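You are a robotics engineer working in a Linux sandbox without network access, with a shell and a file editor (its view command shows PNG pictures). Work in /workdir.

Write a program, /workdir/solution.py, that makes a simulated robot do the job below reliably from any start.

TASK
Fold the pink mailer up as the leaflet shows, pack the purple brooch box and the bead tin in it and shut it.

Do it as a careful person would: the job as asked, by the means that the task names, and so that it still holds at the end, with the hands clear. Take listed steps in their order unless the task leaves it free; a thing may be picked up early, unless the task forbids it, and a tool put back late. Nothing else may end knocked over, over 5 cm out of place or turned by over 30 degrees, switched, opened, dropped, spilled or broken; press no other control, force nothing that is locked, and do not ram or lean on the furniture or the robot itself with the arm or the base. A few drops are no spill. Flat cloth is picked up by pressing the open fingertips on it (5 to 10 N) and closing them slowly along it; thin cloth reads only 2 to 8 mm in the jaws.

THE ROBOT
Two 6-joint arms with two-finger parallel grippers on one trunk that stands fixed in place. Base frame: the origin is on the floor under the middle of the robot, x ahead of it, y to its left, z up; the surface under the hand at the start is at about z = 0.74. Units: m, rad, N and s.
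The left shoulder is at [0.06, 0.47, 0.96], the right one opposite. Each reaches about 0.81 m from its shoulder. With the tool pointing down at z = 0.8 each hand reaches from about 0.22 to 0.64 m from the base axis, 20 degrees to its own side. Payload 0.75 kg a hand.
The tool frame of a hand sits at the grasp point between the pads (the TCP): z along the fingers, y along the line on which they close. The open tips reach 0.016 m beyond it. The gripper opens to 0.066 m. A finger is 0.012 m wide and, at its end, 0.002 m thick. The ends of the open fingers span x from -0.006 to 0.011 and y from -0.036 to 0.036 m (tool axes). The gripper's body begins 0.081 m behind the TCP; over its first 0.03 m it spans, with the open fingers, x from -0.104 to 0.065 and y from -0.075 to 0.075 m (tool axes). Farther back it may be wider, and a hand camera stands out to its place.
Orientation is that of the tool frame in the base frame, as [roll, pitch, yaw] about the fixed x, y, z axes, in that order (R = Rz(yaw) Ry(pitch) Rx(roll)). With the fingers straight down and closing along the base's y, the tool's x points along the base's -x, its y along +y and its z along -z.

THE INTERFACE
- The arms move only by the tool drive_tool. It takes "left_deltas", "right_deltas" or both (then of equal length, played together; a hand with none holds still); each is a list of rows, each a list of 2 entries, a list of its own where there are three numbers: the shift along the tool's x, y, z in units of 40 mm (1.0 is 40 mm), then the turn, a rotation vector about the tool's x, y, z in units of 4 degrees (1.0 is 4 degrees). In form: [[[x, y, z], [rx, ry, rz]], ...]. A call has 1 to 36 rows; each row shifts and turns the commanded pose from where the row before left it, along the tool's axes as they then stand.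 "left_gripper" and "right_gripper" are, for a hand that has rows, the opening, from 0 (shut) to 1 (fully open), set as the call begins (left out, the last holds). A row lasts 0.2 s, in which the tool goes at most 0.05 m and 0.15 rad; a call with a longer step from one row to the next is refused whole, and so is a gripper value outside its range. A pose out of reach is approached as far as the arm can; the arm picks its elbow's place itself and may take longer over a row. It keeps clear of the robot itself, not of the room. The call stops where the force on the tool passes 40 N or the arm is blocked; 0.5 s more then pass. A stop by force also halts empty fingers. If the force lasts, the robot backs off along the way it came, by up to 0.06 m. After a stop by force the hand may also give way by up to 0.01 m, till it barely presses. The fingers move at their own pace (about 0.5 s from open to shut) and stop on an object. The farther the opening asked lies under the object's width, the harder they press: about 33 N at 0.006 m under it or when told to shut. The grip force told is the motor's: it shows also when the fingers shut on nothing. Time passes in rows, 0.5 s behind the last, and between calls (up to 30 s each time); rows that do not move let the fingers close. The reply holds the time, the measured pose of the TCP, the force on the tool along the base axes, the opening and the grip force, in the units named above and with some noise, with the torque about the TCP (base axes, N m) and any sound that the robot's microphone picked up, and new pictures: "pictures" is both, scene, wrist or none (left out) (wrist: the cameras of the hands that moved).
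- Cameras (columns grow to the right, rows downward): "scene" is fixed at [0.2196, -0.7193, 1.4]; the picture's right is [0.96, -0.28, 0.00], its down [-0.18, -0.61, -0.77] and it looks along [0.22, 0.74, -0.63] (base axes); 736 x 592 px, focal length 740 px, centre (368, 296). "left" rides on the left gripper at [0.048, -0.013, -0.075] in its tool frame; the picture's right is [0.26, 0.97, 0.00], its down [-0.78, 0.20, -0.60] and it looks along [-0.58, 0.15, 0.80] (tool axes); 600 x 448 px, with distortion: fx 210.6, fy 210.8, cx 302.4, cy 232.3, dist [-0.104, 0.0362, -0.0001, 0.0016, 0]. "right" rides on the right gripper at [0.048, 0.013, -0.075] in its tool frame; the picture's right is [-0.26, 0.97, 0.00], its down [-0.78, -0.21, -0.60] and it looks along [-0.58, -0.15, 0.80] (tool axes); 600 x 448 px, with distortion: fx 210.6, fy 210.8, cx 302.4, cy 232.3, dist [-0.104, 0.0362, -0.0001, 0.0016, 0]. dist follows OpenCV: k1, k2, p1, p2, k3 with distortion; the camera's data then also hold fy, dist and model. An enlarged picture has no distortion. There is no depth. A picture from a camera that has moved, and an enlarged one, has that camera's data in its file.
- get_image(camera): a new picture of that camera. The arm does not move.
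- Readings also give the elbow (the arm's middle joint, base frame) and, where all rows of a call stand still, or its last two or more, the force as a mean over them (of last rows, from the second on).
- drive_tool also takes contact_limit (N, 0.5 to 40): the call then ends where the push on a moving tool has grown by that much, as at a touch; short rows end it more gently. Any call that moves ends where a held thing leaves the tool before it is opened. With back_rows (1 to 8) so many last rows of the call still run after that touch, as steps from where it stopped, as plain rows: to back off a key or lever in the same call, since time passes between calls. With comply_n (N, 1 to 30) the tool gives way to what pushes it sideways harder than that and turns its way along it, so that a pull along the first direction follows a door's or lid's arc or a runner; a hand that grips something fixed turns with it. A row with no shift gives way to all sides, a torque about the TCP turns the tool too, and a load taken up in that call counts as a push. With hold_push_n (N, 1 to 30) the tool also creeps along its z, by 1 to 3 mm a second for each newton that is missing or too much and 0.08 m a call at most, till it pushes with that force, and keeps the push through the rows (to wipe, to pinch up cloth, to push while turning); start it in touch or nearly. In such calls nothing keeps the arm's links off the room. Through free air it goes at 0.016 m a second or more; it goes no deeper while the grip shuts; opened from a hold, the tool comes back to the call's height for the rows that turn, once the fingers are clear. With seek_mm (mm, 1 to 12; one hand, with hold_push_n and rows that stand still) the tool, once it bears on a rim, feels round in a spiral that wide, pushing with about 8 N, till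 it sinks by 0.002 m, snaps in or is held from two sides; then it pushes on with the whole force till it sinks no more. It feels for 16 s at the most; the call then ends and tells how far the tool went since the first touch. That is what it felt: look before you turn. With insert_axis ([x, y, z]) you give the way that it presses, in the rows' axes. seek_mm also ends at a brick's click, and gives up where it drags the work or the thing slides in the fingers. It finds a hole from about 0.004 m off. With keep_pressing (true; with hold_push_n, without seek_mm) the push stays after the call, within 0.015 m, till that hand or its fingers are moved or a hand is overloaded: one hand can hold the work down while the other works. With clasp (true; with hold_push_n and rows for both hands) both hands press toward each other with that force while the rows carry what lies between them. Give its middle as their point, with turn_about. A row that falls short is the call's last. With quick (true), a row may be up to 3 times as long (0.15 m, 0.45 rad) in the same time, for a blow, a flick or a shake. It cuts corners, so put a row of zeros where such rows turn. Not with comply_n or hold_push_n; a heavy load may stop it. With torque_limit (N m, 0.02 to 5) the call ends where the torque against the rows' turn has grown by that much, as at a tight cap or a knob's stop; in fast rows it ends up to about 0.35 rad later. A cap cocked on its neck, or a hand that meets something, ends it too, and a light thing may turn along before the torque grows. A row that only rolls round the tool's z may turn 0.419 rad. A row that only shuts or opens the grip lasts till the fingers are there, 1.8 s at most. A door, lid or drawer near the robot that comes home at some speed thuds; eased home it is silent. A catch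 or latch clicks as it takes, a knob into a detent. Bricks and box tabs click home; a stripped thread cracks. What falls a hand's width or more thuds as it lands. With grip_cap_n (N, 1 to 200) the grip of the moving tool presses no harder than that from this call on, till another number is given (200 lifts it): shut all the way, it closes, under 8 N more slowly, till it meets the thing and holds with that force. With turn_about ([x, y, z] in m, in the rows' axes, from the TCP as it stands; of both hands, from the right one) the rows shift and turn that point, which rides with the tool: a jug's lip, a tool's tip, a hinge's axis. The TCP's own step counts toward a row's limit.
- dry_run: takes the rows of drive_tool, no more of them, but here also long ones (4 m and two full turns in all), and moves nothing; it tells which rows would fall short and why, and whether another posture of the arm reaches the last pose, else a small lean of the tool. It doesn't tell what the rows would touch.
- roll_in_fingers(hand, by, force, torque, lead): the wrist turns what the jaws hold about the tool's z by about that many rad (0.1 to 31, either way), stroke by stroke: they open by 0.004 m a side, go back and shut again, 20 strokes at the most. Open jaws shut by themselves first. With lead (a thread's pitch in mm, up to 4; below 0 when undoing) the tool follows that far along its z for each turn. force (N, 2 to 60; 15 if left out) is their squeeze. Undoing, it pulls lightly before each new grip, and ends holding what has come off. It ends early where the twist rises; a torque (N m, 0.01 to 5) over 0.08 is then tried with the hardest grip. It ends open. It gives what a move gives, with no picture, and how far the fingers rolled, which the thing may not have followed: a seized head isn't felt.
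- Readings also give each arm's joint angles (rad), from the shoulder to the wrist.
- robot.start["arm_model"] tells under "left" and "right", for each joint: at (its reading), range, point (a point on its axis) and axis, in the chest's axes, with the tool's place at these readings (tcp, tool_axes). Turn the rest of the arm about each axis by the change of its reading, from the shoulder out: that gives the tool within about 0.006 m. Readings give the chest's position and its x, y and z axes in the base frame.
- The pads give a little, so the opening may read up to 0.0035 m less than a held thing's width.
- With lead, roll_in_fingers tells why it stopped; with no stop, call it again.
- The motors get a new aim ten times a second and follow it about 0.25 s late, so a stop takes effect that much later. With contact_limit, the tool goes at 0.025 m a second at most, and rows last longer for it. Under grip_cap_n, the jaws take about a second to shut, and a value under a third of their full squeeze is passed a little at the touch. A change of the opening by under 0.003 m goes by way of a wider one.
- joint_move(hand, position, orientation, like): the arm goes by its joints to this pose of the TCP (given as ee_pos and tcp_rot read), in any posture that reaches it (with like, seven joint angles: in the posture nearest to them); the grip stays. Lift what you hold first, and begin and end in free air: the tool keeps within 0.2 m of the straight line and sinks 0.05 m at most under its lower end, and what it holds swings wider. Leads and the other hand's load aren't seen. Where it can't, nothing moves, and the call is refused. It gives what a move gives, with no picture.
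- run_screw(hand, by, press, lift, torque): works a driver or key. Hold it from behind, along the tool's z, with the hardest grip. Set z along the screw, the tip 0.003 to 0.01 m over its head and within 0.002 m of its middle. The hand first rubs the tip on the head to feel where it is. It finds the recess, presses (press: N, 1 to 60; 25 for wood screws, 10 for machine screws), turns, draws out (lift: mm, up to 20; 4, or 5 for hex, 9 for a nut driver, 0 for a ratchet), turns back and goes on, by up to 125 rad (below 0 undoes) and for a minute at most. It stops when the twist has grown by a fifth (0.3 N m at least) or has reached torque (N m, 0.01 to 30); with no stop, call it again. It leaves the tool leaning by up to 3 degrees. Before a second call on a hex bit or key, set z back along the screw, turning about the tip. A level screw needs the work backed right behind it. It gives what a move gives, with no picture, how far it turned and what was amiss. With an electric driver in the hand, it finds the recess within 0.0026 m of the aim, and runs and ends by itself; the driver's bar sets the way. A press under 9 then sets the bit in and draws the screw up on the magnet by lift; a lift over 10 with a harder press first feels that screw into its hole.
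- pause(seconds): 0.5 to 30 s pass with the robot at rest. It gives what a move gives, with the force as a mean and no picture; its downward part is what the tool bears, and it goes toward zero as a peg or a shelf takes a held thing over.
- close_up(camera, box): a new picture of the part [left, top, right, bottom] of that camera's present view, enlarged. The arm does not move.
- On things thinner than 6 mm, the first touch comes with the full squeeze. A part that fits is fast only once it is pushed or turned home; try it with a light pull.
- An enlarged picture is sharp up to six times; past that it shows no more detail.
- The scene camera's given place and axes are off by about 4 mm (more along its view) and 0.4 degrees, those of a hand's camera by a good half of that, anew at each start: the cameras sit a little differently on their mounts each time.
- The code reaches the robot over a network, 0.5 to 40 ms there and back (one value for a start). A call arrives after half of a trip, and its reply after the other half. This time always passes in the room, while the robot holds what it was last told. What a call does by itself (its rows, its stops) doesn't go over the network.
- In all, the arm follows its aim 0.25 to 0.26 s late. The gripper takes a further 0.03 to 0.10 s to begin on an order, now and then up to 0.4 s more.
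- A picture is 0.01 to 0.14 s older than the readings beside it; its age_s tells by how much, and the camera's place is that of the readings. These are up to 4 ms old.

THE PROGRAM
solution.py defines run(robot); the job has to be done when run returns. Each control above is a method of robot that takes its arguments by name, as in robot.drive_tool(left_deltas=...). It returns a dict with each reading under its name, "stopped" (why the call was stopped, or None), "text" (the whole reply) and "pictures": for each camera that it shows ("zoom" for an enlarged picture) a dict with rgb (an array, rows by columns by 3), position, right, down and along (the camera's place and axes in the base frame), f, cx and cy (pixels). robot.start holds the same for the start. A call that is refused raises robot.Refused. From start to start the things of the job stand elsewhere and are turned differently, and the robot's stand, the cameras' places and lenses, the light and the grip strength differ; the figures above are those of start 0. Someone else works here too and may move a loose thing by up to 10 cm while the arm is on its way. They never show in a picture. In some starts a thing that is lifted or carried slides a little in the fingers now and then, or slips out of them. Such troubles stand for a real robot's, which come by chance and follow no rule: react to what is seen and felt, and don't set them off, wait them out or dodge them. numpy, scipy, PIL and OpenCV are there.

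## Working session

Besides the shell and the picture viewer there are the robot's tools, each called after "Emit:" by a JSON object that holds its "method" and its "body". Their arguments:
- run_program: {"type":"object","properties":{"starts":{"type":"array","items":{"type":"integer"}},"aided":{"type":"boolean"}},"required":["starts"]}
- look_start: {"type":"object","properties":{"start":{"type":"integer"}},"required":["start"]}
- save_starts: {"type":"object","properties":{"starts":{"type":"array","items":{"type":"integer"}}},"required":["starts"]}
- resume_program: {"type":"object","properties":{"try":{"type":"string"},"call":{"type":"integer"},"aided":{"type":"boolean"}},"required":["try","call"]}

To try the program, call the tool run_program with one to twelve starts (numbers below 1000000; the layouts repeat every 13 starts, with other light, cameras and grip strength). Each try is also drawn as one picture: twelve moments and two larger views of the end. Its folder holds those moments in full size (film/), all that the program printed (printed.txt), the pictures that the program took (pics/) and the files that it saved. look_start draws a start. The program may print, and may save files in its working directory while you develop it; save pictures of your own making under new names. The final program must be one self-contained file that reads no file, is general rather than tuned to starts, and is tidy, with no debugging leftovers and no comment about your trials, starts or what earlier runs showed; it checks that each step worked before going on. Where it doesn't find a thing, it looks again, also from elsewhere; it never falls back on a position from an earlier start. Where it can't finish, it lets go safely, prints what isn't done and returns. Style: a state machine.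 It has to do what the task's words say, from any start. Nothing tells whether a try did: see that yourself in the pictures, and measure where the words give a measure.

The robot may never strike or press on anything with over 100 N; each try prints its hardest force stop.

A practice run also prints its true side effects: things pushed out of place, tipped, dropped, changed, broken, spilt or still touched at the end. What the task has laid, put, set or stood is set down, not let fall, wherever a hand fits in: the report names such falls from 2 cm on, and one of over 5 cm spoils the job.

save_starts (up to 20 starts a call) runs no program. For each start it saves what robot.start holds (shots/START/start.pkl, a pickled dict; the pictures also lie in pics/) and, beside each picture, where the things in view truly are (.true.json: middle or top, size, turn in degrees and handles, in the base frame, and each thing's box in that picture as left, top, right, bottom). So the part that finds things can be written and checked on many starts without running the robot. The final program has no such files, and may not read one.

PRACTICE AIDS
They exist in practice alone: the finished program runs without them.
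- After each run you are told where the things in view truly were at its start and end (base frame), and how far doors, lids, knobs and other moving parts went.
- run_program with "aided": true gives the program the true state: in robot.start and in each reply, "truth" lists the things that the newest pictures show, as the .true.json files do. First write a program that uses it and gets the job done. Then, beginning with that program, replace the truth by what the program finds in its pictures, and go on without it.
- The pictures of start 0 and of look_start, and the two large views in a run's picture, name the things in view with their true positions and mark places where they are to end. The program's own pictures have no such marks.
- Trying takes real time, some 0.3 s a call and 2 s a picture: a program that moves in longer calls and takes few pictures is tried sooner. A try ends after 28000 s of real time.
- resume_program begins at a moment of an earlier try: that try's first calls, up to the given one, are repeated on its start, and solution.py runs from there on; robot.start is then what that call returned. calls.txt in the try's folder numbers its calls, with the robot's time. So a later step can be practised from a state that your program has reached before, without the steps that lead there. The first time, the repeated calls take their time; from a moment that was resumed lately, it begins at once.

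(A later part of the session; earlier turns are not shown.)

```bash
cd /workdir; cat src/p6_steps.py
```

```text
# ---------------------------------------------------------------- the steps of the job

EAR_IN = 66
HOVER = 110
SLOTS = {"brooch box": (-29, -4), "bead tin": (33, -4)}


def gripping(lean):
    """A grip across a thing whose length lies along y, the wrist leaning toward its near end."""
    return at((0, -30 * lean, 6), tool((0, -lean, 1), V))


class Job(Watcher):

    def __init__(self, robot):
        super().__init__(robot)
        self.load = None
        self.set_in = set()

    def slide_to(self, x, force=6):
        """Drags the mailer under both hands till it lies square, so far ahead of the robot; it trails a little."""
        arms, goal = self.arms, on_table(x, 0, -90)
        spots = [(195, 0), (195, 40)] + ([(135, 90), (120, 198)] if self.angles["back"] < 10 else [])
        for side in SIDES:
            spot = max(np.multiply(spots, (side, 1)), key=lambda spot: min(280, apply(arms.frame, (*spot, 0))[0]))
            if self.angles["outer", side] < 15:
                self.hold(side, spot, leaning(side, 8, 20), force)
            else:
                self.hold(side, (side * 20, -20), leaning(side, 21), force)
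        start, held = arms.frame, {side: arms.wanted(side) for side in SIDES}
        paths = {side: [inverse(start) @ blend(start, goal, share) @ held[side] for share in sweep(0, 1.12, 0.25)]
                 for side in SIDES}
        push = {side: force * (0.55 * unit(paths[side][-1][:3, 3] - held[side][:3, 3]) - Z) for side in SIDES}
        arms.move(paths, step=7, swing=2, push=push, stay=1)
        arms.frame = goal
        self.note('slid')
        self.rise(*SIDES)

    def take_wing(self):
        """Gets the jaws round the lid's left wing."""
        arms, root, length = self.arms, np.array([-WING_ROOT, 198, 0]), WING_TIP - WING_ROOT
        shape = self.angles["back"], self.angles["lid"], self.angles["wing", LEFT]
        if shape[0] > 20:
            self.travel({LEFT: self.on_wing(*shape, 95)}, grip={LEFT: 44})
            arms.move({LEFT: self.on_wing(*shape)})
            arms.move({LEFT: self.on_wing(*shape)}, grip={LEFT: 0}, stay=3)
        else:
            self.hold(RIGHT, (60, 198), leaning(RIGHT, 35))
            if shape[2] < 16:
                self.pry(LEFT, root, -U, length, -V, 40)
                self.rise(LEFT, height=60)
            on_arc = self.scoop(LEFT, root, -U, length, tool(leaning(LEFT, 48), V))
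            arms.move({LEFT: [on_arc(15), on_arc(30)]}, step=6, push={LEFT: NO_PUSH})
            self.angles["wing", LEFT] = 34
            arms.move({LEFT: self.on_wing(0, 0, 36, 30)}, grip={LEFT: 26})
            arms.move({LEFT: self.on_wing(0, 0, 36)}, grip={LEFT: 0}, stay=3)
            self.rise(RIGHT, height=30)
        self.note('gripped')
        if not 1.1 < arms.width(LEFT) < 5:
            raise Trouble("the wing is not between the jaws")

    @staticmethod
    def on_wing(wall, lid, wing, depth=18):
        pose = folded({"back": wall, "lid": lid, ("wing", LEFT): wing})["wing", LEFT]
        return pose @ at((-WING_ROOT - depth, 198, CARD / 2), tool((-cos(10), sin(10), 0), V))

    def crease_back(self, top=158):
        """Swings the lid over by its wing and presses the back wall so far that it stands upright when let go."""
        arms = self.arms

        def swung(wall):
            lid = np.interp(wall, (60, 110, 145, 165), (0, -15, -18, -26))
            return self.on_wing(wall, lid, np.interp(wall, (0, 80, 120, 150), (36, 8, 0, -15)))

        def on_wall(wall):
            return at(apply(folded({"back": wall})["back"], (30, HALF_DEPTH + 50, 0)), tool(leaning(RIGHT, 18, 25), Z))

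        def swing(start, end, push):
            arms.move({LEFT: [swung(wall) for wall in sweep(start, end, 10)]}, step=12, push={LEFT: push})

        self.hold(RIGHT, (-10, -36), leaning(RIGHT, 24, 0), entry=(0, 0, 25))
        swing(min(self.angles["back"], 59), 60, -2 * V + Z)
        swing(60, 108, -3 * V - Z)
        arms.move({LEFT: swung(110)}, push={LEFT: -3 * V - 5 * Z}, stay=2)
        self.rise(RIGHT, height=12)
        self.note('free')
        self.shift(RIGHT, (220, -15, 90))
        swing(110, 148, -2 * V - 5 * Z)
        self.note('over')
        arms.move({RIGHT: [place((170, 15, 70)) @ on_wall(130), place((0, 8, 25)) @ on_wall(130)]}, step=30)
        arms.move({RIGHT: [on_wall(140), on_wall(150), on_wall(top)], LEFT: [swung(148), swung(150), swung(top)]}, step=8,
                  push={RIGHT: -5 * Z, LEFT: -2 * Z})
        self.note('top')
        self.insist(RIGHT, [V, Z], 7)
        self.note('top')
        arms.move({RIGHT: place((0, 8, 25)) @ on_wall(130), LEFT: swung(148)}, push={RIGHT: NO_PUSH, LEFT: -2 * V - 3 * Z})
        self.shift(RIGHT, (190, 10, 45), step=30)
        swing(148, 95, NO_PUSH)
        ahead = on_table(424, 20, -95)
        arms.move({LEFT: inverse(arms.frame) @ ahead @ swung(95)}, step=14, swing=2)
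        arms.frame = ahead
        arms.move({LEFT: swung(95)}, grip={LEFT: 40}, stay=2)
        arms.move({LEFT: self.on_wing(95, -10, 5, 85)})
        self.angles.update({"back": 85, "lid": 0, ("wing", LEFT): 5, ("back ear", LEFT): -14, ("back ear", RIGHT): -14})

    def raise_back(self):
        self.take_wing()
        self.crease_back()

    def crease_front(self, top=144):
        arms, length = self.arms, 60.3
        root = np.array([36, -HALF_DEPTH, 0])
        self.hold(RIGHT, (86, 14), leaning(RIGHT, 42, 0), 21, entry=(45, -20, 50))
        if self.angles["front"] < 16:
            self.pry(LEFT, root, -V, length, -U, 48, 11, lean=11)
        on_arc = self.scoop(LEFT, root, -V, length, tool(leaning(LEFT, 33, -62), -U), depth=10)
        self.note('under')
        self.work(LEFT, [on_arc(angle) for angle in sweep(0, 60, 10)], 2 * Z + 2 * V, step=7)
        self.note('60')
        self.work(LEFT, [on_arc(angle) for angle in sweep(60, 110)], 4.5 * V, step=8)
        self.note('110')
        self.work(LEFT, [on_arc(angle) for angle in sweep(110, top, 10)], 3 * V - 5 * Z, step=8)
        self.note('top')
        self.insist(LEFT, [Z], 7)
        self.note('top')
        self.work(LEFT, [on_arc(angle) for angle in sweep(top, 70)], NO_PUSH, step=10)
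        self.angles.update({"front": 88, ("front ear", LEFT): -15, ("front ear", RIGHT): -15})
        self.rise(LEFT, height=90)
        self.let_go(RIGHT, (45, -20, 45))

    def fold_ear(self, side, end, top=142):
        """Pushes an ear of the front (end -1) or back wall round its upright crease."""
        arms, name = self.arms, ("front ear" if end < 0 else "back ear", side)
        wall = self.angles["front" if end < 0 else "back"]
        height = 15
        hinge = np.array([side * EAR_ROOT, end * (HALF_DEPTH + height / np.tan(np.radians(wall))), height])

        axes = tool(leaning(side, 52, -17), -V) if end > 0 else tool(leaning(side, 35), Z)

        def behind(angle, radius=43, off=5):
            way = side * cos(angle) * U - end * sin(angle) * V
            return at(hinge + radius * way + off * (side * sin(angle) * U + end * cos(angle) * V), axes)

        first = min(self.angles[name], 0) - 10
        start = behind(first, off=22)
        self.travel({side: place(65 * Z + 55 * side * U) @ start}, grip={side: 0})
        arms.move({side: start})
        arms.move({side: [behind(angle) for angle in sweep(first, top)]}, step=10)
        self.note('top')
        arms.wait(4)
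        arms.move({side: [behind(angle) for angle in sweep(top, 55, 30)]}, step=14)
        self.angles[name] = 80
        self.shift(side, (side * 70, 0, 65))

    def fold_ears(self, side):
        self.hold(-side, (-side * 20, -20), leaning(-side, 21))
        for end, name in (1, "back ear"), (-1, "front ear"):
            if self.angles[name, side] < EAR_IN:
                self.fold_ear(side, end)
        self.rise(-side)

    @staticmethod
    def on_flap(side, outer, roll, panel, reach, v=-33):
        """A point on the outside of a side flap, `reach` from its pair of top creases."""
        top = np.interp(roll, (0, 80, 180), (0, 58, 66))
        pose = folded({("outer", side): outer, ("top", side): top, ("inner", side): roll - top})[panel, side]
        return apply(pose, (side * (INNER_ROOT + reach if panel == "inner" else TOP_ROOT - reach), v, 0))

    def hold_floor(self, side):
        """Pins the floor with the hand that stands opposite a side wall."""
        self.hold(-side, (-side * 24, -6), leaning(-side, 15, -30), entry=(0, -12, 85), camera=V - 0.2 * side * U)

    def raise_flap(self, side):
        """Brings a side flap up with one finger, so that it stays standing."""
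        way, root, length = side * U, np.array([side * HALF_WIDTH, -4, 0]), INNER_TIP - HALF_WIDTH
        axes = tool(leaning(side, 48) - 0.2 * V, -V)
        self.hold_floor(side)
        if apply(folded(self.angles)["inner", side], (side * INNER_TIP, 0, 0))[2] < 16:
            self.pry(side, root + 64.4 * way, way, length - 64.4, -V, 48, 9)
            self.note('pried')
        self.scoop(side, root, way, length, axes, 19)
        self.note('under')
        path = [at(self.on_flap(side, outer, 22, "inner", 42, -4), axes, finger(axes, way)) for outer in sweep(-10, 80)]
        self.work(side, path, -way, step=10)
        self.note('up')
        self.arms.wait(3)
        self.work(side, place(130 * way + 10 * Z) @ path[-1], NO_PUSH)
        self.angles.update(flap(side, 44, 8))
        self.let_go(-side, (0, -12, 85))

    def roll_flap(self, side):
        """One hand pushes the flap over the ears; the other takes over, folds it down and pins the floor before it."""
        arms, way = self.arms, side * U

        def astride(u, z, lean, opening=33):
            axes = tool(leaning(side, lean) - 0.2 * V, -V)
            return at((side * u, -5, z), axes, finger(axes, way, opening))

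        def inside(roll, reach=None):
            reach = reach or np.interp(roll, (90, 180), (50, 37))
            spot = self.on_flap(side, 90, roll, "inner", reach, -5) + 2 * (Z * sin(roll) + way * cos(roll))
            return at(spot, tool(leaning(-side, 38, -14), V - 0.2 * way))

        self.travel({side: astride(262, 22, 50, OPEN)}, grip={side: OPEN})
        self.work(side, [astride(u, z, 50, OPEN) for u, z in ((200, 20), (135, 28), (103, 42))], -2 * way, step=12)
        self.work(side, astride(102, 50, 46), -2 * way - 2 * Z, grip={side: 33}, stay=2)
        if self.angles["top", side] + self.angles["inner", side] > 55:
            self.work(side, astride(100, 43, 36), -way - 5 * Z, step=5, swing=4, stay=1)
        self.note('over')
        self.shift(-side, 40 * Z, push={-side: NO_PUSH})
        arms.move({-side: [place(-35 * way + 8 * Z) @ inside(45), inside(45)]})
        self.work(-side, [inside(roll) for roll in sweep(45, 115)], 1.5 * way - 1.5 * Z, step=9)
        self.note('110')
        arms.move({side: astride(100, 46, 60), -side: inside(142)}, push={side: -3 * way, -side: 3 * way - Z}, step=8, swing=5)
        self.note('135')
        self.work(-side, [inside(roll) for roll in sweep(142, 180)], 6 * way + Z, step=6, stay=1)
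        self.note('180')
        self.work(-side, inside(180, 53), 7 * way - 4 * Z, step=5, stay=3)
        self.note('low')
        self.work(-side, inside(180, 62), 5 * way - 6 * Z, step=5, stay=1)
        self.work(-side, inside(180, 62), 2 * way - 16 * Z, stay=2)
        self.note('pinned')
        arms.move({side: astride(118, 58, 60)}, push={side: NO_PUSH})
        self.angles.update({**flap(side, 90, 180), ("back ear", side): 90, ("front ear", side): 90})

    def seat_flap(self, side, clicks):
        """Presses the tabs of a rolled side wall home with the flat of the shut fingers."""
        arms, spot = self.arms, (side * 87, -5)
        axes = tool(leaning(side, 60) - 0.2 * V, -V)
        arms.move({side: at((side * 105, -5, 82), axes)}, grip={side: 0}, stay=2)
        level, force = self.land(side, spot, axes, 68), 10
        poses = {side: at((*spot, level - 1), axes), -side: place(10 * Z) @ arms.wanted(-side)}
        arms.move({side: poses[side]}, push={side: -force * Z}, stay=2)
        self.work(-side, poses[-side], 2 * side * U, step=5)
        for _ in range(12):
            arms.move(poses, push={side: -force * Z - 5 * side * U, -side: 7 * side * U - 4 * Z}, stay=4)
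            if arms.clicks > clicks:
                break
            force = min(27, force + np.clip(0.5 * (35.5 - arms.felt(side)), 0, 4))
        self.note(f'force {force:.1f} felt {arms.felt(side):.0f} rounds {_}')
        arms.move(poses, push={side: -4 * Z, -side: NO_PUSH}, stay=2)
        arms.move({side: at((*spot, level + 8), axes)}, push={side: NO_PUSH})
        self.shift(side, (side * 70, 0, 35))

    def fold_side(self, side):
        clicks = self.arms.clicks
        self.hold_floor(side)
        self.roll_flap(side)
        self.seat_flap(side, clicks)
        self.shift(-side, (-side * 6, 0, 8), push={-side: NO_PUSH})
        self.shift(-side, (-side * 55, -15, 80))

    def carry_to(self, x):
        """Moves the mailer by a finished side wall till it stands square, so far ahead of the robot."""
        arms, goal, side = self.arms, on_table(x, 0, -90), RIGHT if self.locked(RIGHT) else LEFT
        pose = at((side * 95, -22, 44), tool(Z - 0.3 * V, -V))
        self.travel({side: place(50 * Z - 15 * V) @ pose}, grip={side: 40})
        arms.move({side: pose})
        arms.move({side: pose}, grip={side: 0}, stay=3)
        arms.move({side: inverse(arms.frame) @ goal @ pose}, step=8, swing=3, stay=1)
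        arms.frame = goal
        arms.move({side: pose}, grip={side: 40}, stay=2)
        self.shift(side, 50 * Z - 15 * V)

    def move_to(self, x):
        if any(map(self.locked, SIDES)):
            self.carry_to(x)
        else:
            self.slide_to(x)

    def on_panel(self, name, changes, spot, back, camera):
        """A pose with the fingers in a panel's plane; spot and directions are those of the flat blank."""
        return folded({**self.angles, **changes})[name] @ at((*spot, CARD / 2), tool((*back, 0), np.r_[camera, 0]))

    def bend_wings(self, top=85, lean=32):
        """Takes both wings between the jaws and turns them forward."""
        arms = self.arms

        def held(side, angle, out=0):
            back = np.array([side * sin(lean), cos(lean)])
            return self.on_panel(("wing", side), {("wing", side): angle}, (side * 121, 200) + out * back, back, (side, 0))

        first = {side: self.angles["wing", side] for side in SIDES}
        self.travel({side: held(side, first[side], 60) for side in SIDES}, grip={side: 44 for side in SIDES})
        arms.move({side: held(side, first[side]) for side in SIDES})
        arms.move({side: held(side, first[side]) for side in SIDES}, grip={side: 0 for side in SIDES}, stay=3)
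        arms.move({side: [held(side, angle) for angle in np.linspace(first[side], top, 7)] for side in SIDES}, swing=5)
        arms.wait(4)
        arms.move({side: [held(side, angle) for angle in sweep(top, 50)] for side in SIDES})
        self.angles.update({("wing", side): 45 for side in SIDES})
        arms.move({side: held(side, 50) for side in SIDES}, grip={side: 30 for side in SIDES}, stay=2)
        arms.move({side: held(side, 50, 55) for side in SIDES})

    def crease_wing(self, side):
        """Pinches a wing toward the lid, one finger behind the lid, so that it stays square."""
        lid, axes = folded(self.angles)["lid"], tool((side * sin(58), cos(58), 0), V)

        def astride(u, ahead, behind):
            return lid @ at((side * u, 196, CARD / 2 + (ahead - behind) / 2), axes)

        def go(u, ahead, behind, push, **options):
            self.work(side, astride(u, ahead, behind), -side * push * U, grip={side: ahead + behind}, **options)

        self.hold(-side, (-side * 22, -12), unit((-side * 0.08, -0.2, 1)), camera=V, entry=(0, -17, 85))
        self.travel({side: astride(165, 28, 16)}, grip={side: 44})
        go(112, 28, 16, 0, step=12)
        go(88, 34, 10, 2.5, step=6)
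        go(68, 31, 3, 3, step=6)
        go(54, 15, 2, 1.5, step=4, stay=2)
        self.note('pinched')
        self.arms.wait(3)
        go(68, 32, 10, 0, step=6)
        go(150, 32, 14, 0)
        self.angles["wing", side] = 88
        self.let_go(-side, (0, -20, 80))

    def hold_rim(self, side, force=14):
        """Pins the mailer by the top of a finished side wall, clear of the lid's way."""
        self.hold(side, (side * 94.5, -22), leaning(side, 48), force, entry=(side * 25, 0, 35), level=66, camera=-V)

    def bend_tuck(self, side=RIGHT, top=92, lean=24):
        """Takes the tuck flap between the jaws and turns it forward."""
        arms, back = self.arms, np.array([side * sin(lean), cos(lean)])

        def held(angle, out=0):
            return self.on_panel("tuck", {"tuck": angle}, (side * 36, 274) + out * back, back, (side, 0))

        first = self.angles["tuck"]
        self.hold_rim(-side)
        self.travel({side: place(side * 85 * U) @ held(first, 10)}, grip={side: 44})
        arms.move({side: held(first)})
        arms.move({side: held(first)}, grip={side: 0}, stay=3)
        arms.move({side: [held(angle) for angle in sweep(first, top)]}, swing=5)
        arms.wait(3)
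        arms.move({side: [held(angle) for angle in sweep(top, 52)]})
        self.angles["tuck"] = 50
        arms.move({side: held(52)}, grip={side: 30}, stay=2)
        arms.move({side: held(52, 55)})
        self.let_go(-side, (-side * 30, 0, 30))

    def grip_on(self, side, pose, leans=(0.2,)):
        """The way round to take a thing, and the grip in its frame, that leave the hand most room and freedom."""
        hand, obstacles = self.arms.hands[side], cKDTree(self.card())

        def merit(choice):
            try:
                postures = [hand.posture(place(height * Z) @ choice[0] @ choice[1]) for height in (25, HOVER)]
            except Trouble:
                return -np.inf
            return min(hand.room(postures[0], obstacles), *map(hand.freedom, postures)) - 20 * abs(choice[1][1, 2] - 0.2)

        return max(((pose @ place(axes=turn(Z, flip)), gripping(lean)) for lean in leans for flip in (0, 180)), key=merit)

    def pick(self, thing, leans=(0.2,)):
        """Looks at a thing from straight above and lifts it a little; gives the hand's side and its grip."""
        arms, pose = self.arms, self.places[thing]
        for _ in range(4):
            side = RIGHT if pose[1, 3] < 0 else LEFT
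            expected, grip = self.grip_on(side, pose, leans)
            self.travel({side: place(HOVER * Z) @ inverse(arms.frame) @ expected @ grip}, grip={side: OPEN}, stay=1)
            above = self.views = [self.view(self.cameras[side])]
            middle = self.find(thing)[:2, 3]
            pose, score = search_thing(self.views, thing, middle - 8, middle + 8, 1)
            pose = min(pose, pose @ place(axes=turn(Z, 180)), key=lambda pose: gap(pose, expected)[1])
            self.note(f'hover {thing} {score:.2f}', pose)
            if self.views is above and max(gap(pose, expected)) < 14:
                break
        else:
            raise Trouble(f"the {thing} does not stay where it is seen")
        held = inverse(arms.frame) @ pose @ grip
        arms.move({side: [place(35 * Z) @ held, held]}, step=15, stay=1)
        arms.move({side: held}, grip={side: 0}, stay=4)
        self.check_load(side, thing)
        self.load = side
        self.shift(side, 14 * Z, step=7)
        return side, grip

    def check_load(self, side, thing):
        if abs(self.arms.width(side) - THINGS[thing][0] + 2) > 5:
            raise Slip(f"the {thing} is not square between the jaws")

    def set_down(self, side, pose):
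        """Lowers what a hand holds the last few millimetres and opens the jaws a little."""
        arms = self.arms
        arms.move({side: place(-Z) @ pose}, step=4, push={side: -3 * Z}, stay=1)
        arms.move({side: place(-Z) @ pose}, grip={side: min(OPEN, arms.width(side) + 10)}, push={side: NO_PUSH}, stay=3)
        self.load = None

    def park(self, thing):
        """Sets a thing down beside the room that the folding needs."""
        side, grip = self.pick(thing)
        card, hand = cKDTree(self.card()), self.arms.hands[side]
        spot = max(((400, -side * y, TABLE) for y in (395, 440, 490)), key=lambda spot: min(card.query(spot)[0], 105))
        start, end = self.arms.wanted(side), inverse(self.arms.frame) @ place(spot, turn(Z, 90)) @ grip
        track = hand.between(hand.joints, hand.posture(self.arms.frame @ place(14 * Z) @ end))
        poses = [inverse(self.arms.frame) @ hand.pose(joints) for joints in track]
        self.arms.move({side: [place((start[2, 3] - pose[2, 3]) * Z) @ pose for pose in poses]}, step=25)
        self.check_load(side, thing)
        self.set_down(side, end)
        self.places[thing] = place(spot, turn(Z, 90))
        self.rise(side, height=70)

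    def pack(self, thing):
        arms = self.arms
        side, grip = self.pick(thing)
        end = place((*SLOTS[thing], CARD)) @ grip
        self.rise(side, height=45)
        self.travel({side: place((side * 150 - end[0, 3], -70, 90)) @ end})
        self.check_load(side, thing)
        arms.move({side: [place((0, -25, 85)) @ end, place((0, -6, 50)) @ end, place(8 * Z) @ end]}, step=18)
        self.check_load(side, thing)
        self.set_down(side, end)
        self.note('set')
        arms.move({side: [place((0, -6, 50)) @ end, place((0, -30, 95)) @ end]})
        self.set_in.add(thing)

    def shut_lid(self, side=RIGHT):
        """Pinches the corner of lid and tuck flap, leads the flap in behind the front wall and presses the lid down."""
        arms = self.arms

        def contacts(rise, tuck, back):
            self.angles.update({"back": back, "lid": 180 - back - rise, "tuck": tuck})
            poses = folded(self.angles)
            return apply(poses["lid"], (side * 20, TUCK_ROOT - 35, 0)), apply(poses["tuck"], (side * 20, TUCK_ROOT + 36, 0))

        def pinching(rise, tuck, back=87):
            on_lid, on_tuck = contacts(rise, tuck, back)
            outward, lean = unit(np.cross(U, on_lid - on_tuck)), np.interp(rise, (35, 80), (10, 54))
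            axes = tool(outward * cos(lean) + side * U * sin(lean), side * U)
            return at((on_lid + on_tuck) / 2, axes), min(OPEN, np.linalg.norm(on_lid - on_tuck)), outward

        def pressing(rise, tilt):
            axes = turn(U, tilt) @ tool(leaning(side, 10), side * U)
            return at(contacts(rise, 90, 87)[0], axes, finger(axes, V, width))

        rise = 180 - self.angles["back"] - self.angles["lid"]
        self.hold_rim(-side)
        pose, width, outward = pinching(rise, self.angles["tuck"], self.angles["back"])
        self.travel({side: place(18 * outward + 110 * side * U) @ pose}, grip={side: OPEN})
        arms.move({side: [place(14 * outward + 15 * side * U) @ pose, place(4 * outward) @ pose]}, step=14)
        for stage in (min(rise, 82), 58), (70, 66), (58, 76), (47, 87), (38, 97), (32, 105), (26, 105), (20, 100):
            pose, width, outward = pinching(*stage)
            self.work(side, pose, -2.5 * outward, step=8, swing=5, grip={side: width})
            self.note(f'{stage[0]:.0f}')
        self.work(side, [pressing(17, 20), pressing(14, -8)], -3 * Z, step=6, swing=5)
        self.note('turned')
        self.work(side, pressing(0, -8), -7 * Z, step=5, stay=2)
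        self.note('down')
        arms.wait(8)
        self.rise(side, height=130)
        self.note('free')
        self.let_go(-side, (-side * 30, 0, 60))
```

```bash
cd /workdir; cat src/p7_machine.py; cat dev/e1.py; cat dev/e3.py; cat build.py
```

```text
# ---------------------------------------------------------------- the state machine

class State(Enum):
    SURVEY = "find the blank"
    LOOK = "see how the mailer stands"
    CLEAR = "move the things clear of the blank"
    PLACE = "bring the mailer into reach"
    BACK_WALL = "raise the back wall"
    FRONT_WALL = "raise the front wall"
    EARS = "fold the ears in"
    FLAP = "raise the side flaps"
    SIDE_WALL = "roll the side walls over the ears"
    WINGS = "bend the lid's wings"
    WING = "crease the lid's wings"
    TUCK = "bend the tuck flap"
    PACK = "pack the brooch box and the bead tin"
    SHUT = "shut the lid"
    DONE = "done"


# Where the arms work best on the mailer: its x, and the leeway in x, y and yaw.
STATIONS = {State.BACK_WALL: (306, (11, 25, 6)), State.FRONT_WALL: (423, (15, 24, 9)),
            **dict.fromkeys((State.EARS, State.FLAP, State.SIDE_WALL), (418, (22, 30, 11))),
            **dict.fromkeys((State.WINGS, State.WING, State.TUCK, State.PACK, State.SHUT), (380, (25, 30, 9)))}


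class Machine(Job):
    """Each state does one step; then the mailer is looked at, and what is seen decides the next state."""

    TRIES = 5

    def __init__(self, robot):
        super().__init__(robot)
        self.tries = Counter()
        self.placings = 0

    def in_the_way(self, thing):
        self.sighted(thing)
        x, y, z = self.places[thing][:3, 3]
        return abs(y) < 335 or x < 290 or cKDTree(self.card()).query((x, y, z))[0] < 70

    def packed(self, thing):
        middle = self.arms.frame[:2, 3]
        pose, score = search_thing(self.views, thing, middle - 70, middle + 70, 2, CARD)
        inside = np.all(np.abs(apply(inverse(self.arms.frame), pose[:3, 3])[:2]) < (70, 40))
        self.note(f'packed {thing} {apply(inverse(self.arms.frame), pose[:3, 3]).round()} {score:.2f}', False)
        return thing in self.set_in and inside and score > 0.3

    def step_due(self):
        """The first step of the job that is still to be done, with what it is to be done to."""
        angles, loose = self.angles, [side for side in SIDES if not self.locked(side)]
        for thing in THINGS:
            if loose and self.in_the_way(thing):
                return State.CLEAR, thing
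        if len(loose) == 2 and angles["back"] < 72:
            return State.BACK_WALL,
        if len(loose) == 2 and angles["front"] < 70:
            return State.FRONT_WALL,
        for side in loose:
            if min(angles["back ear", side], angles["front ear", side]) < EAR_IN and angles["outer", side] < 30:
                return State.EARS, side
        for side in loose:
            return State.FLAP if angles["outer", side] < 30 else State.SIDE_WALL, side
        if angles["lid"] > 84 and len(self.set_in) == len(THINGS):
            return State.DONE,
        if min(angles["wing", side] for side in SIDES) < 30:
            return State.WINGS,
        for side in SIDES:
            if angles["wing", side] < 80:
                return State.WING, side
        if angles["tuck"] < 38:
            return State.TUCK,
        for thing in THINGS:
            if not self.packed(thing):
                return State.PACK, thing
        return State.SHUT,

    def next_state(self):
        """The step that is due, unless the mailer has to be brought to its station first."""
        step = self.step_due()
        if step[0] in STATIONS and self.placings < 3:
            x, leeway = STATIONS[step[0]]
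            off = np.abs(np.subtract(coordinates(self.arms.frame), (x, 0, -90)))
            if np.any(off * (1 + self.tries[step] / 4) > leeway):
                return State.PLACE, x
        return step

    def release(self):
        """Sets down what is carried, lets go of the card and draws both hands back."""
        arms = self.arms
        if self.load and arms.width(self.load) > 30:
            self.set_down(self.load, place((8 - self.tip(self.load)[2]) * Z) @ arms.wanted(self.load))
        self.load = None
        for side in sorted(SIDES, key=lambda side: arms.hands[side].push[2], reverse=True):
            opening = min(OPEN, arms.width(side) + 25) if arms.width(side) > 1 else 0
            for back in 0, 45, 45:
                try:
                    arms.move({side: arms.wanted(side) @ place(-back * Z)}, grip={side: opening}, push={side: NO_PUSH}, stay=1)
                except Trouble as trouble:
                    print(f"While drawing back: {trouble}.")
        arms.align()

    def act(self, state, *what):
        """Carries out one state and gives the next."""
        if state is State.LOOK:
            self.look()
            return self.next_state()
        self.placings = self.placings + 1 if state is State.PLACE else 0
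        {State.SURVEY: self.survey, State.CLEAR: self.park, State.PLACE: self.move_to,
         State.BACK_WALL: self.raise_back, State.FRONT_WALL: self.crease_front, State.EARS: self.fold_ears,
         State.FLAP: self.raise_flap, State.SIDE_WALL: self.fold_side, State.WINGS: self.bend_wings,
         State.WING: self.crease_wing, State.TUCK: self.bend_tuck, State.PACK: self.pack,
         State.SHUT: self.shut_lid}[state](*what)
        return State.LOOK,

    def run(self, step=(State.SURVEY,)):
        while step[0] is not State.DONE:
            self.entered(step)
            state = step[0]
            self.tries[step] += state is not State.PLACE
            if self.tries[step] > self.TRIES:
                raise Trouble(f"I could not {state.value}")
            try:
                step = self.act(*step)
                self.tries[State.LOOK,] = 0
            except Trouble as trouble:
                print(f"Trying to {state.value}: {trouble}.")
                self.release()
                step = step if state is State.SURVEY else (State.LOOK,)


def run(robot):
    machine = Machine(robot)
    try:
        machine.run()
        print("The mailer is folded, packed and shut.")
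    except Trouble as trouble:
        machine.release()
        print(f"The job is not finished: {trouble}.")
from dev import *
class E1(Dev):
    notecams=('scene',)
from dev import *
import lib,random
VAR=dict(cur=(13,5.5,9,9,0,0),slow=(13,5.5,9,2,0,0),old=(6,2,10,11,0,0),low=(13,2,5,2,0,0),t25=(25,3,8,2,0,0),t6=(6,5.5,9,2,0,0),
  unl=(13,5.5,9,2,0,1),hi=(13,3,12,2,0,0),skew=(13,5.5,9,2,22,0),t36=(36,2,7,2,0,0),lowd=(13,5.5,6,2,0,1))
lib.STATIONS[State.BACK_WALL]=(418,(20,25,7))
class E3(Dev):
    notes=False
    def trial(s,name,side,root,way,length,camera,lean,height):
        tilt,down,F,step,skew,unload=VAR[name]
        axes=turn(Z,skew*side)@tool(way*np.tan(np.radians(tilt))+leaning(side,lean),camera); tip=finger(axes,way)
        def pose(r,z): return at(root+(length+r)*way+z*Z,axes,tip)
        s.arms.move({side:pose(8,16)},grip={side:OPEN},push={side:NO_PUSH})
        level=s.land(side,(root+way*(length+7))[:2],axes,1.5,tip)-0.3
        s.work(side,pose(-1,level),-F*way-down*Z,bracing=0.5,step=2,stay=2)
        if unload: s.work(side,pose(-1,level),-F*way-0.5*Z,bracing=0.5,stay=3)
        p0=s.tip(side,tip)
        s.work(side,pose(-1,level+height),-0.9*F*way,bracing=0.7,step=step)
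        p1=s.tip(side,tip)
        out(f'T {name} {"LRF"[2 if lean else side>0]} r0 {(p0-root)@way-length:.1f} z0 {p0[2]-level:.1f} dr {(p1-p0)@way:.1f} dz {p1[2]-p0[2]:.1f}')
        s.work(side,pose(12,level+height+2),NO_PUSH)
    def raise_back(s):
        rnd=random.Random(int(abs(s.arms.frame[1,3])*1000))
        for side,way,root,length,camera,lean,height in((RIGHT,U,np.array([0,-4,0]),INNER_TIP,-V,0,8),(LEFT,-U,np.array([0,-4,0]),INNER_TIP,-V,0,8),(LEFT,-V,np.array([36,0,0]),121.8,-U,11,5)):
            if lean: s.hold(RIGHT,(86,14),leaning(RIGHT,42,0),21,entry=(45,-20,50))
            else: s.hold_floor(side)
            s.travel({side:at(root+(length+8)*way+45*Z,tool(way*0.2+leaning(side,lean),camera),finger(tool(way*0.2+leaning(side,lean),camera),way))},grip={side:OPEN})
            names=list(VAR); rnd.shuffle(names)
            for name in names:
                try: s.trial(name,side,root,way,length,camera,lean,height)
                except Trouble as t:
                    out(f'T {name} {"LRF"[2 if lean else side>0]} STOP'); s.release()
                    if lean: s.hold(RIGHT,(86,14),leaning(RIGHT,42,0),21,entry=(45,-20,50))
                    else: s.hold_floor(side)
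                    s.travel({side:at(root+(length+8)*way+45*Z,tool(way*0.2+leaning(side,lean),camera),finger(tool(way*0.2+leaning(side,lean),camera),way))},grip={side:OPEN})
            s.rise(*SIDES); s.look()
        raise KeyboardInterrupt
import glob,re,sys
parts=[open(f).read().strip('\n') for f in sorted(glob.glob('/workdir/src/p*.py'))]
s='\n\n\n'.join(parts)+'\n'
s=re.sub(r'^ *self\.(note|fitted|entered)\(.*\n','',s,flags=re.M)
open(sys.argv[1] if len(sys.argv)>1 else '/workdir/solution.py','w').write(s)
compile(s,'solution','exec'); print(s.count('\n'),'lines; longest',max(map(len,s.split('\n'))))
```

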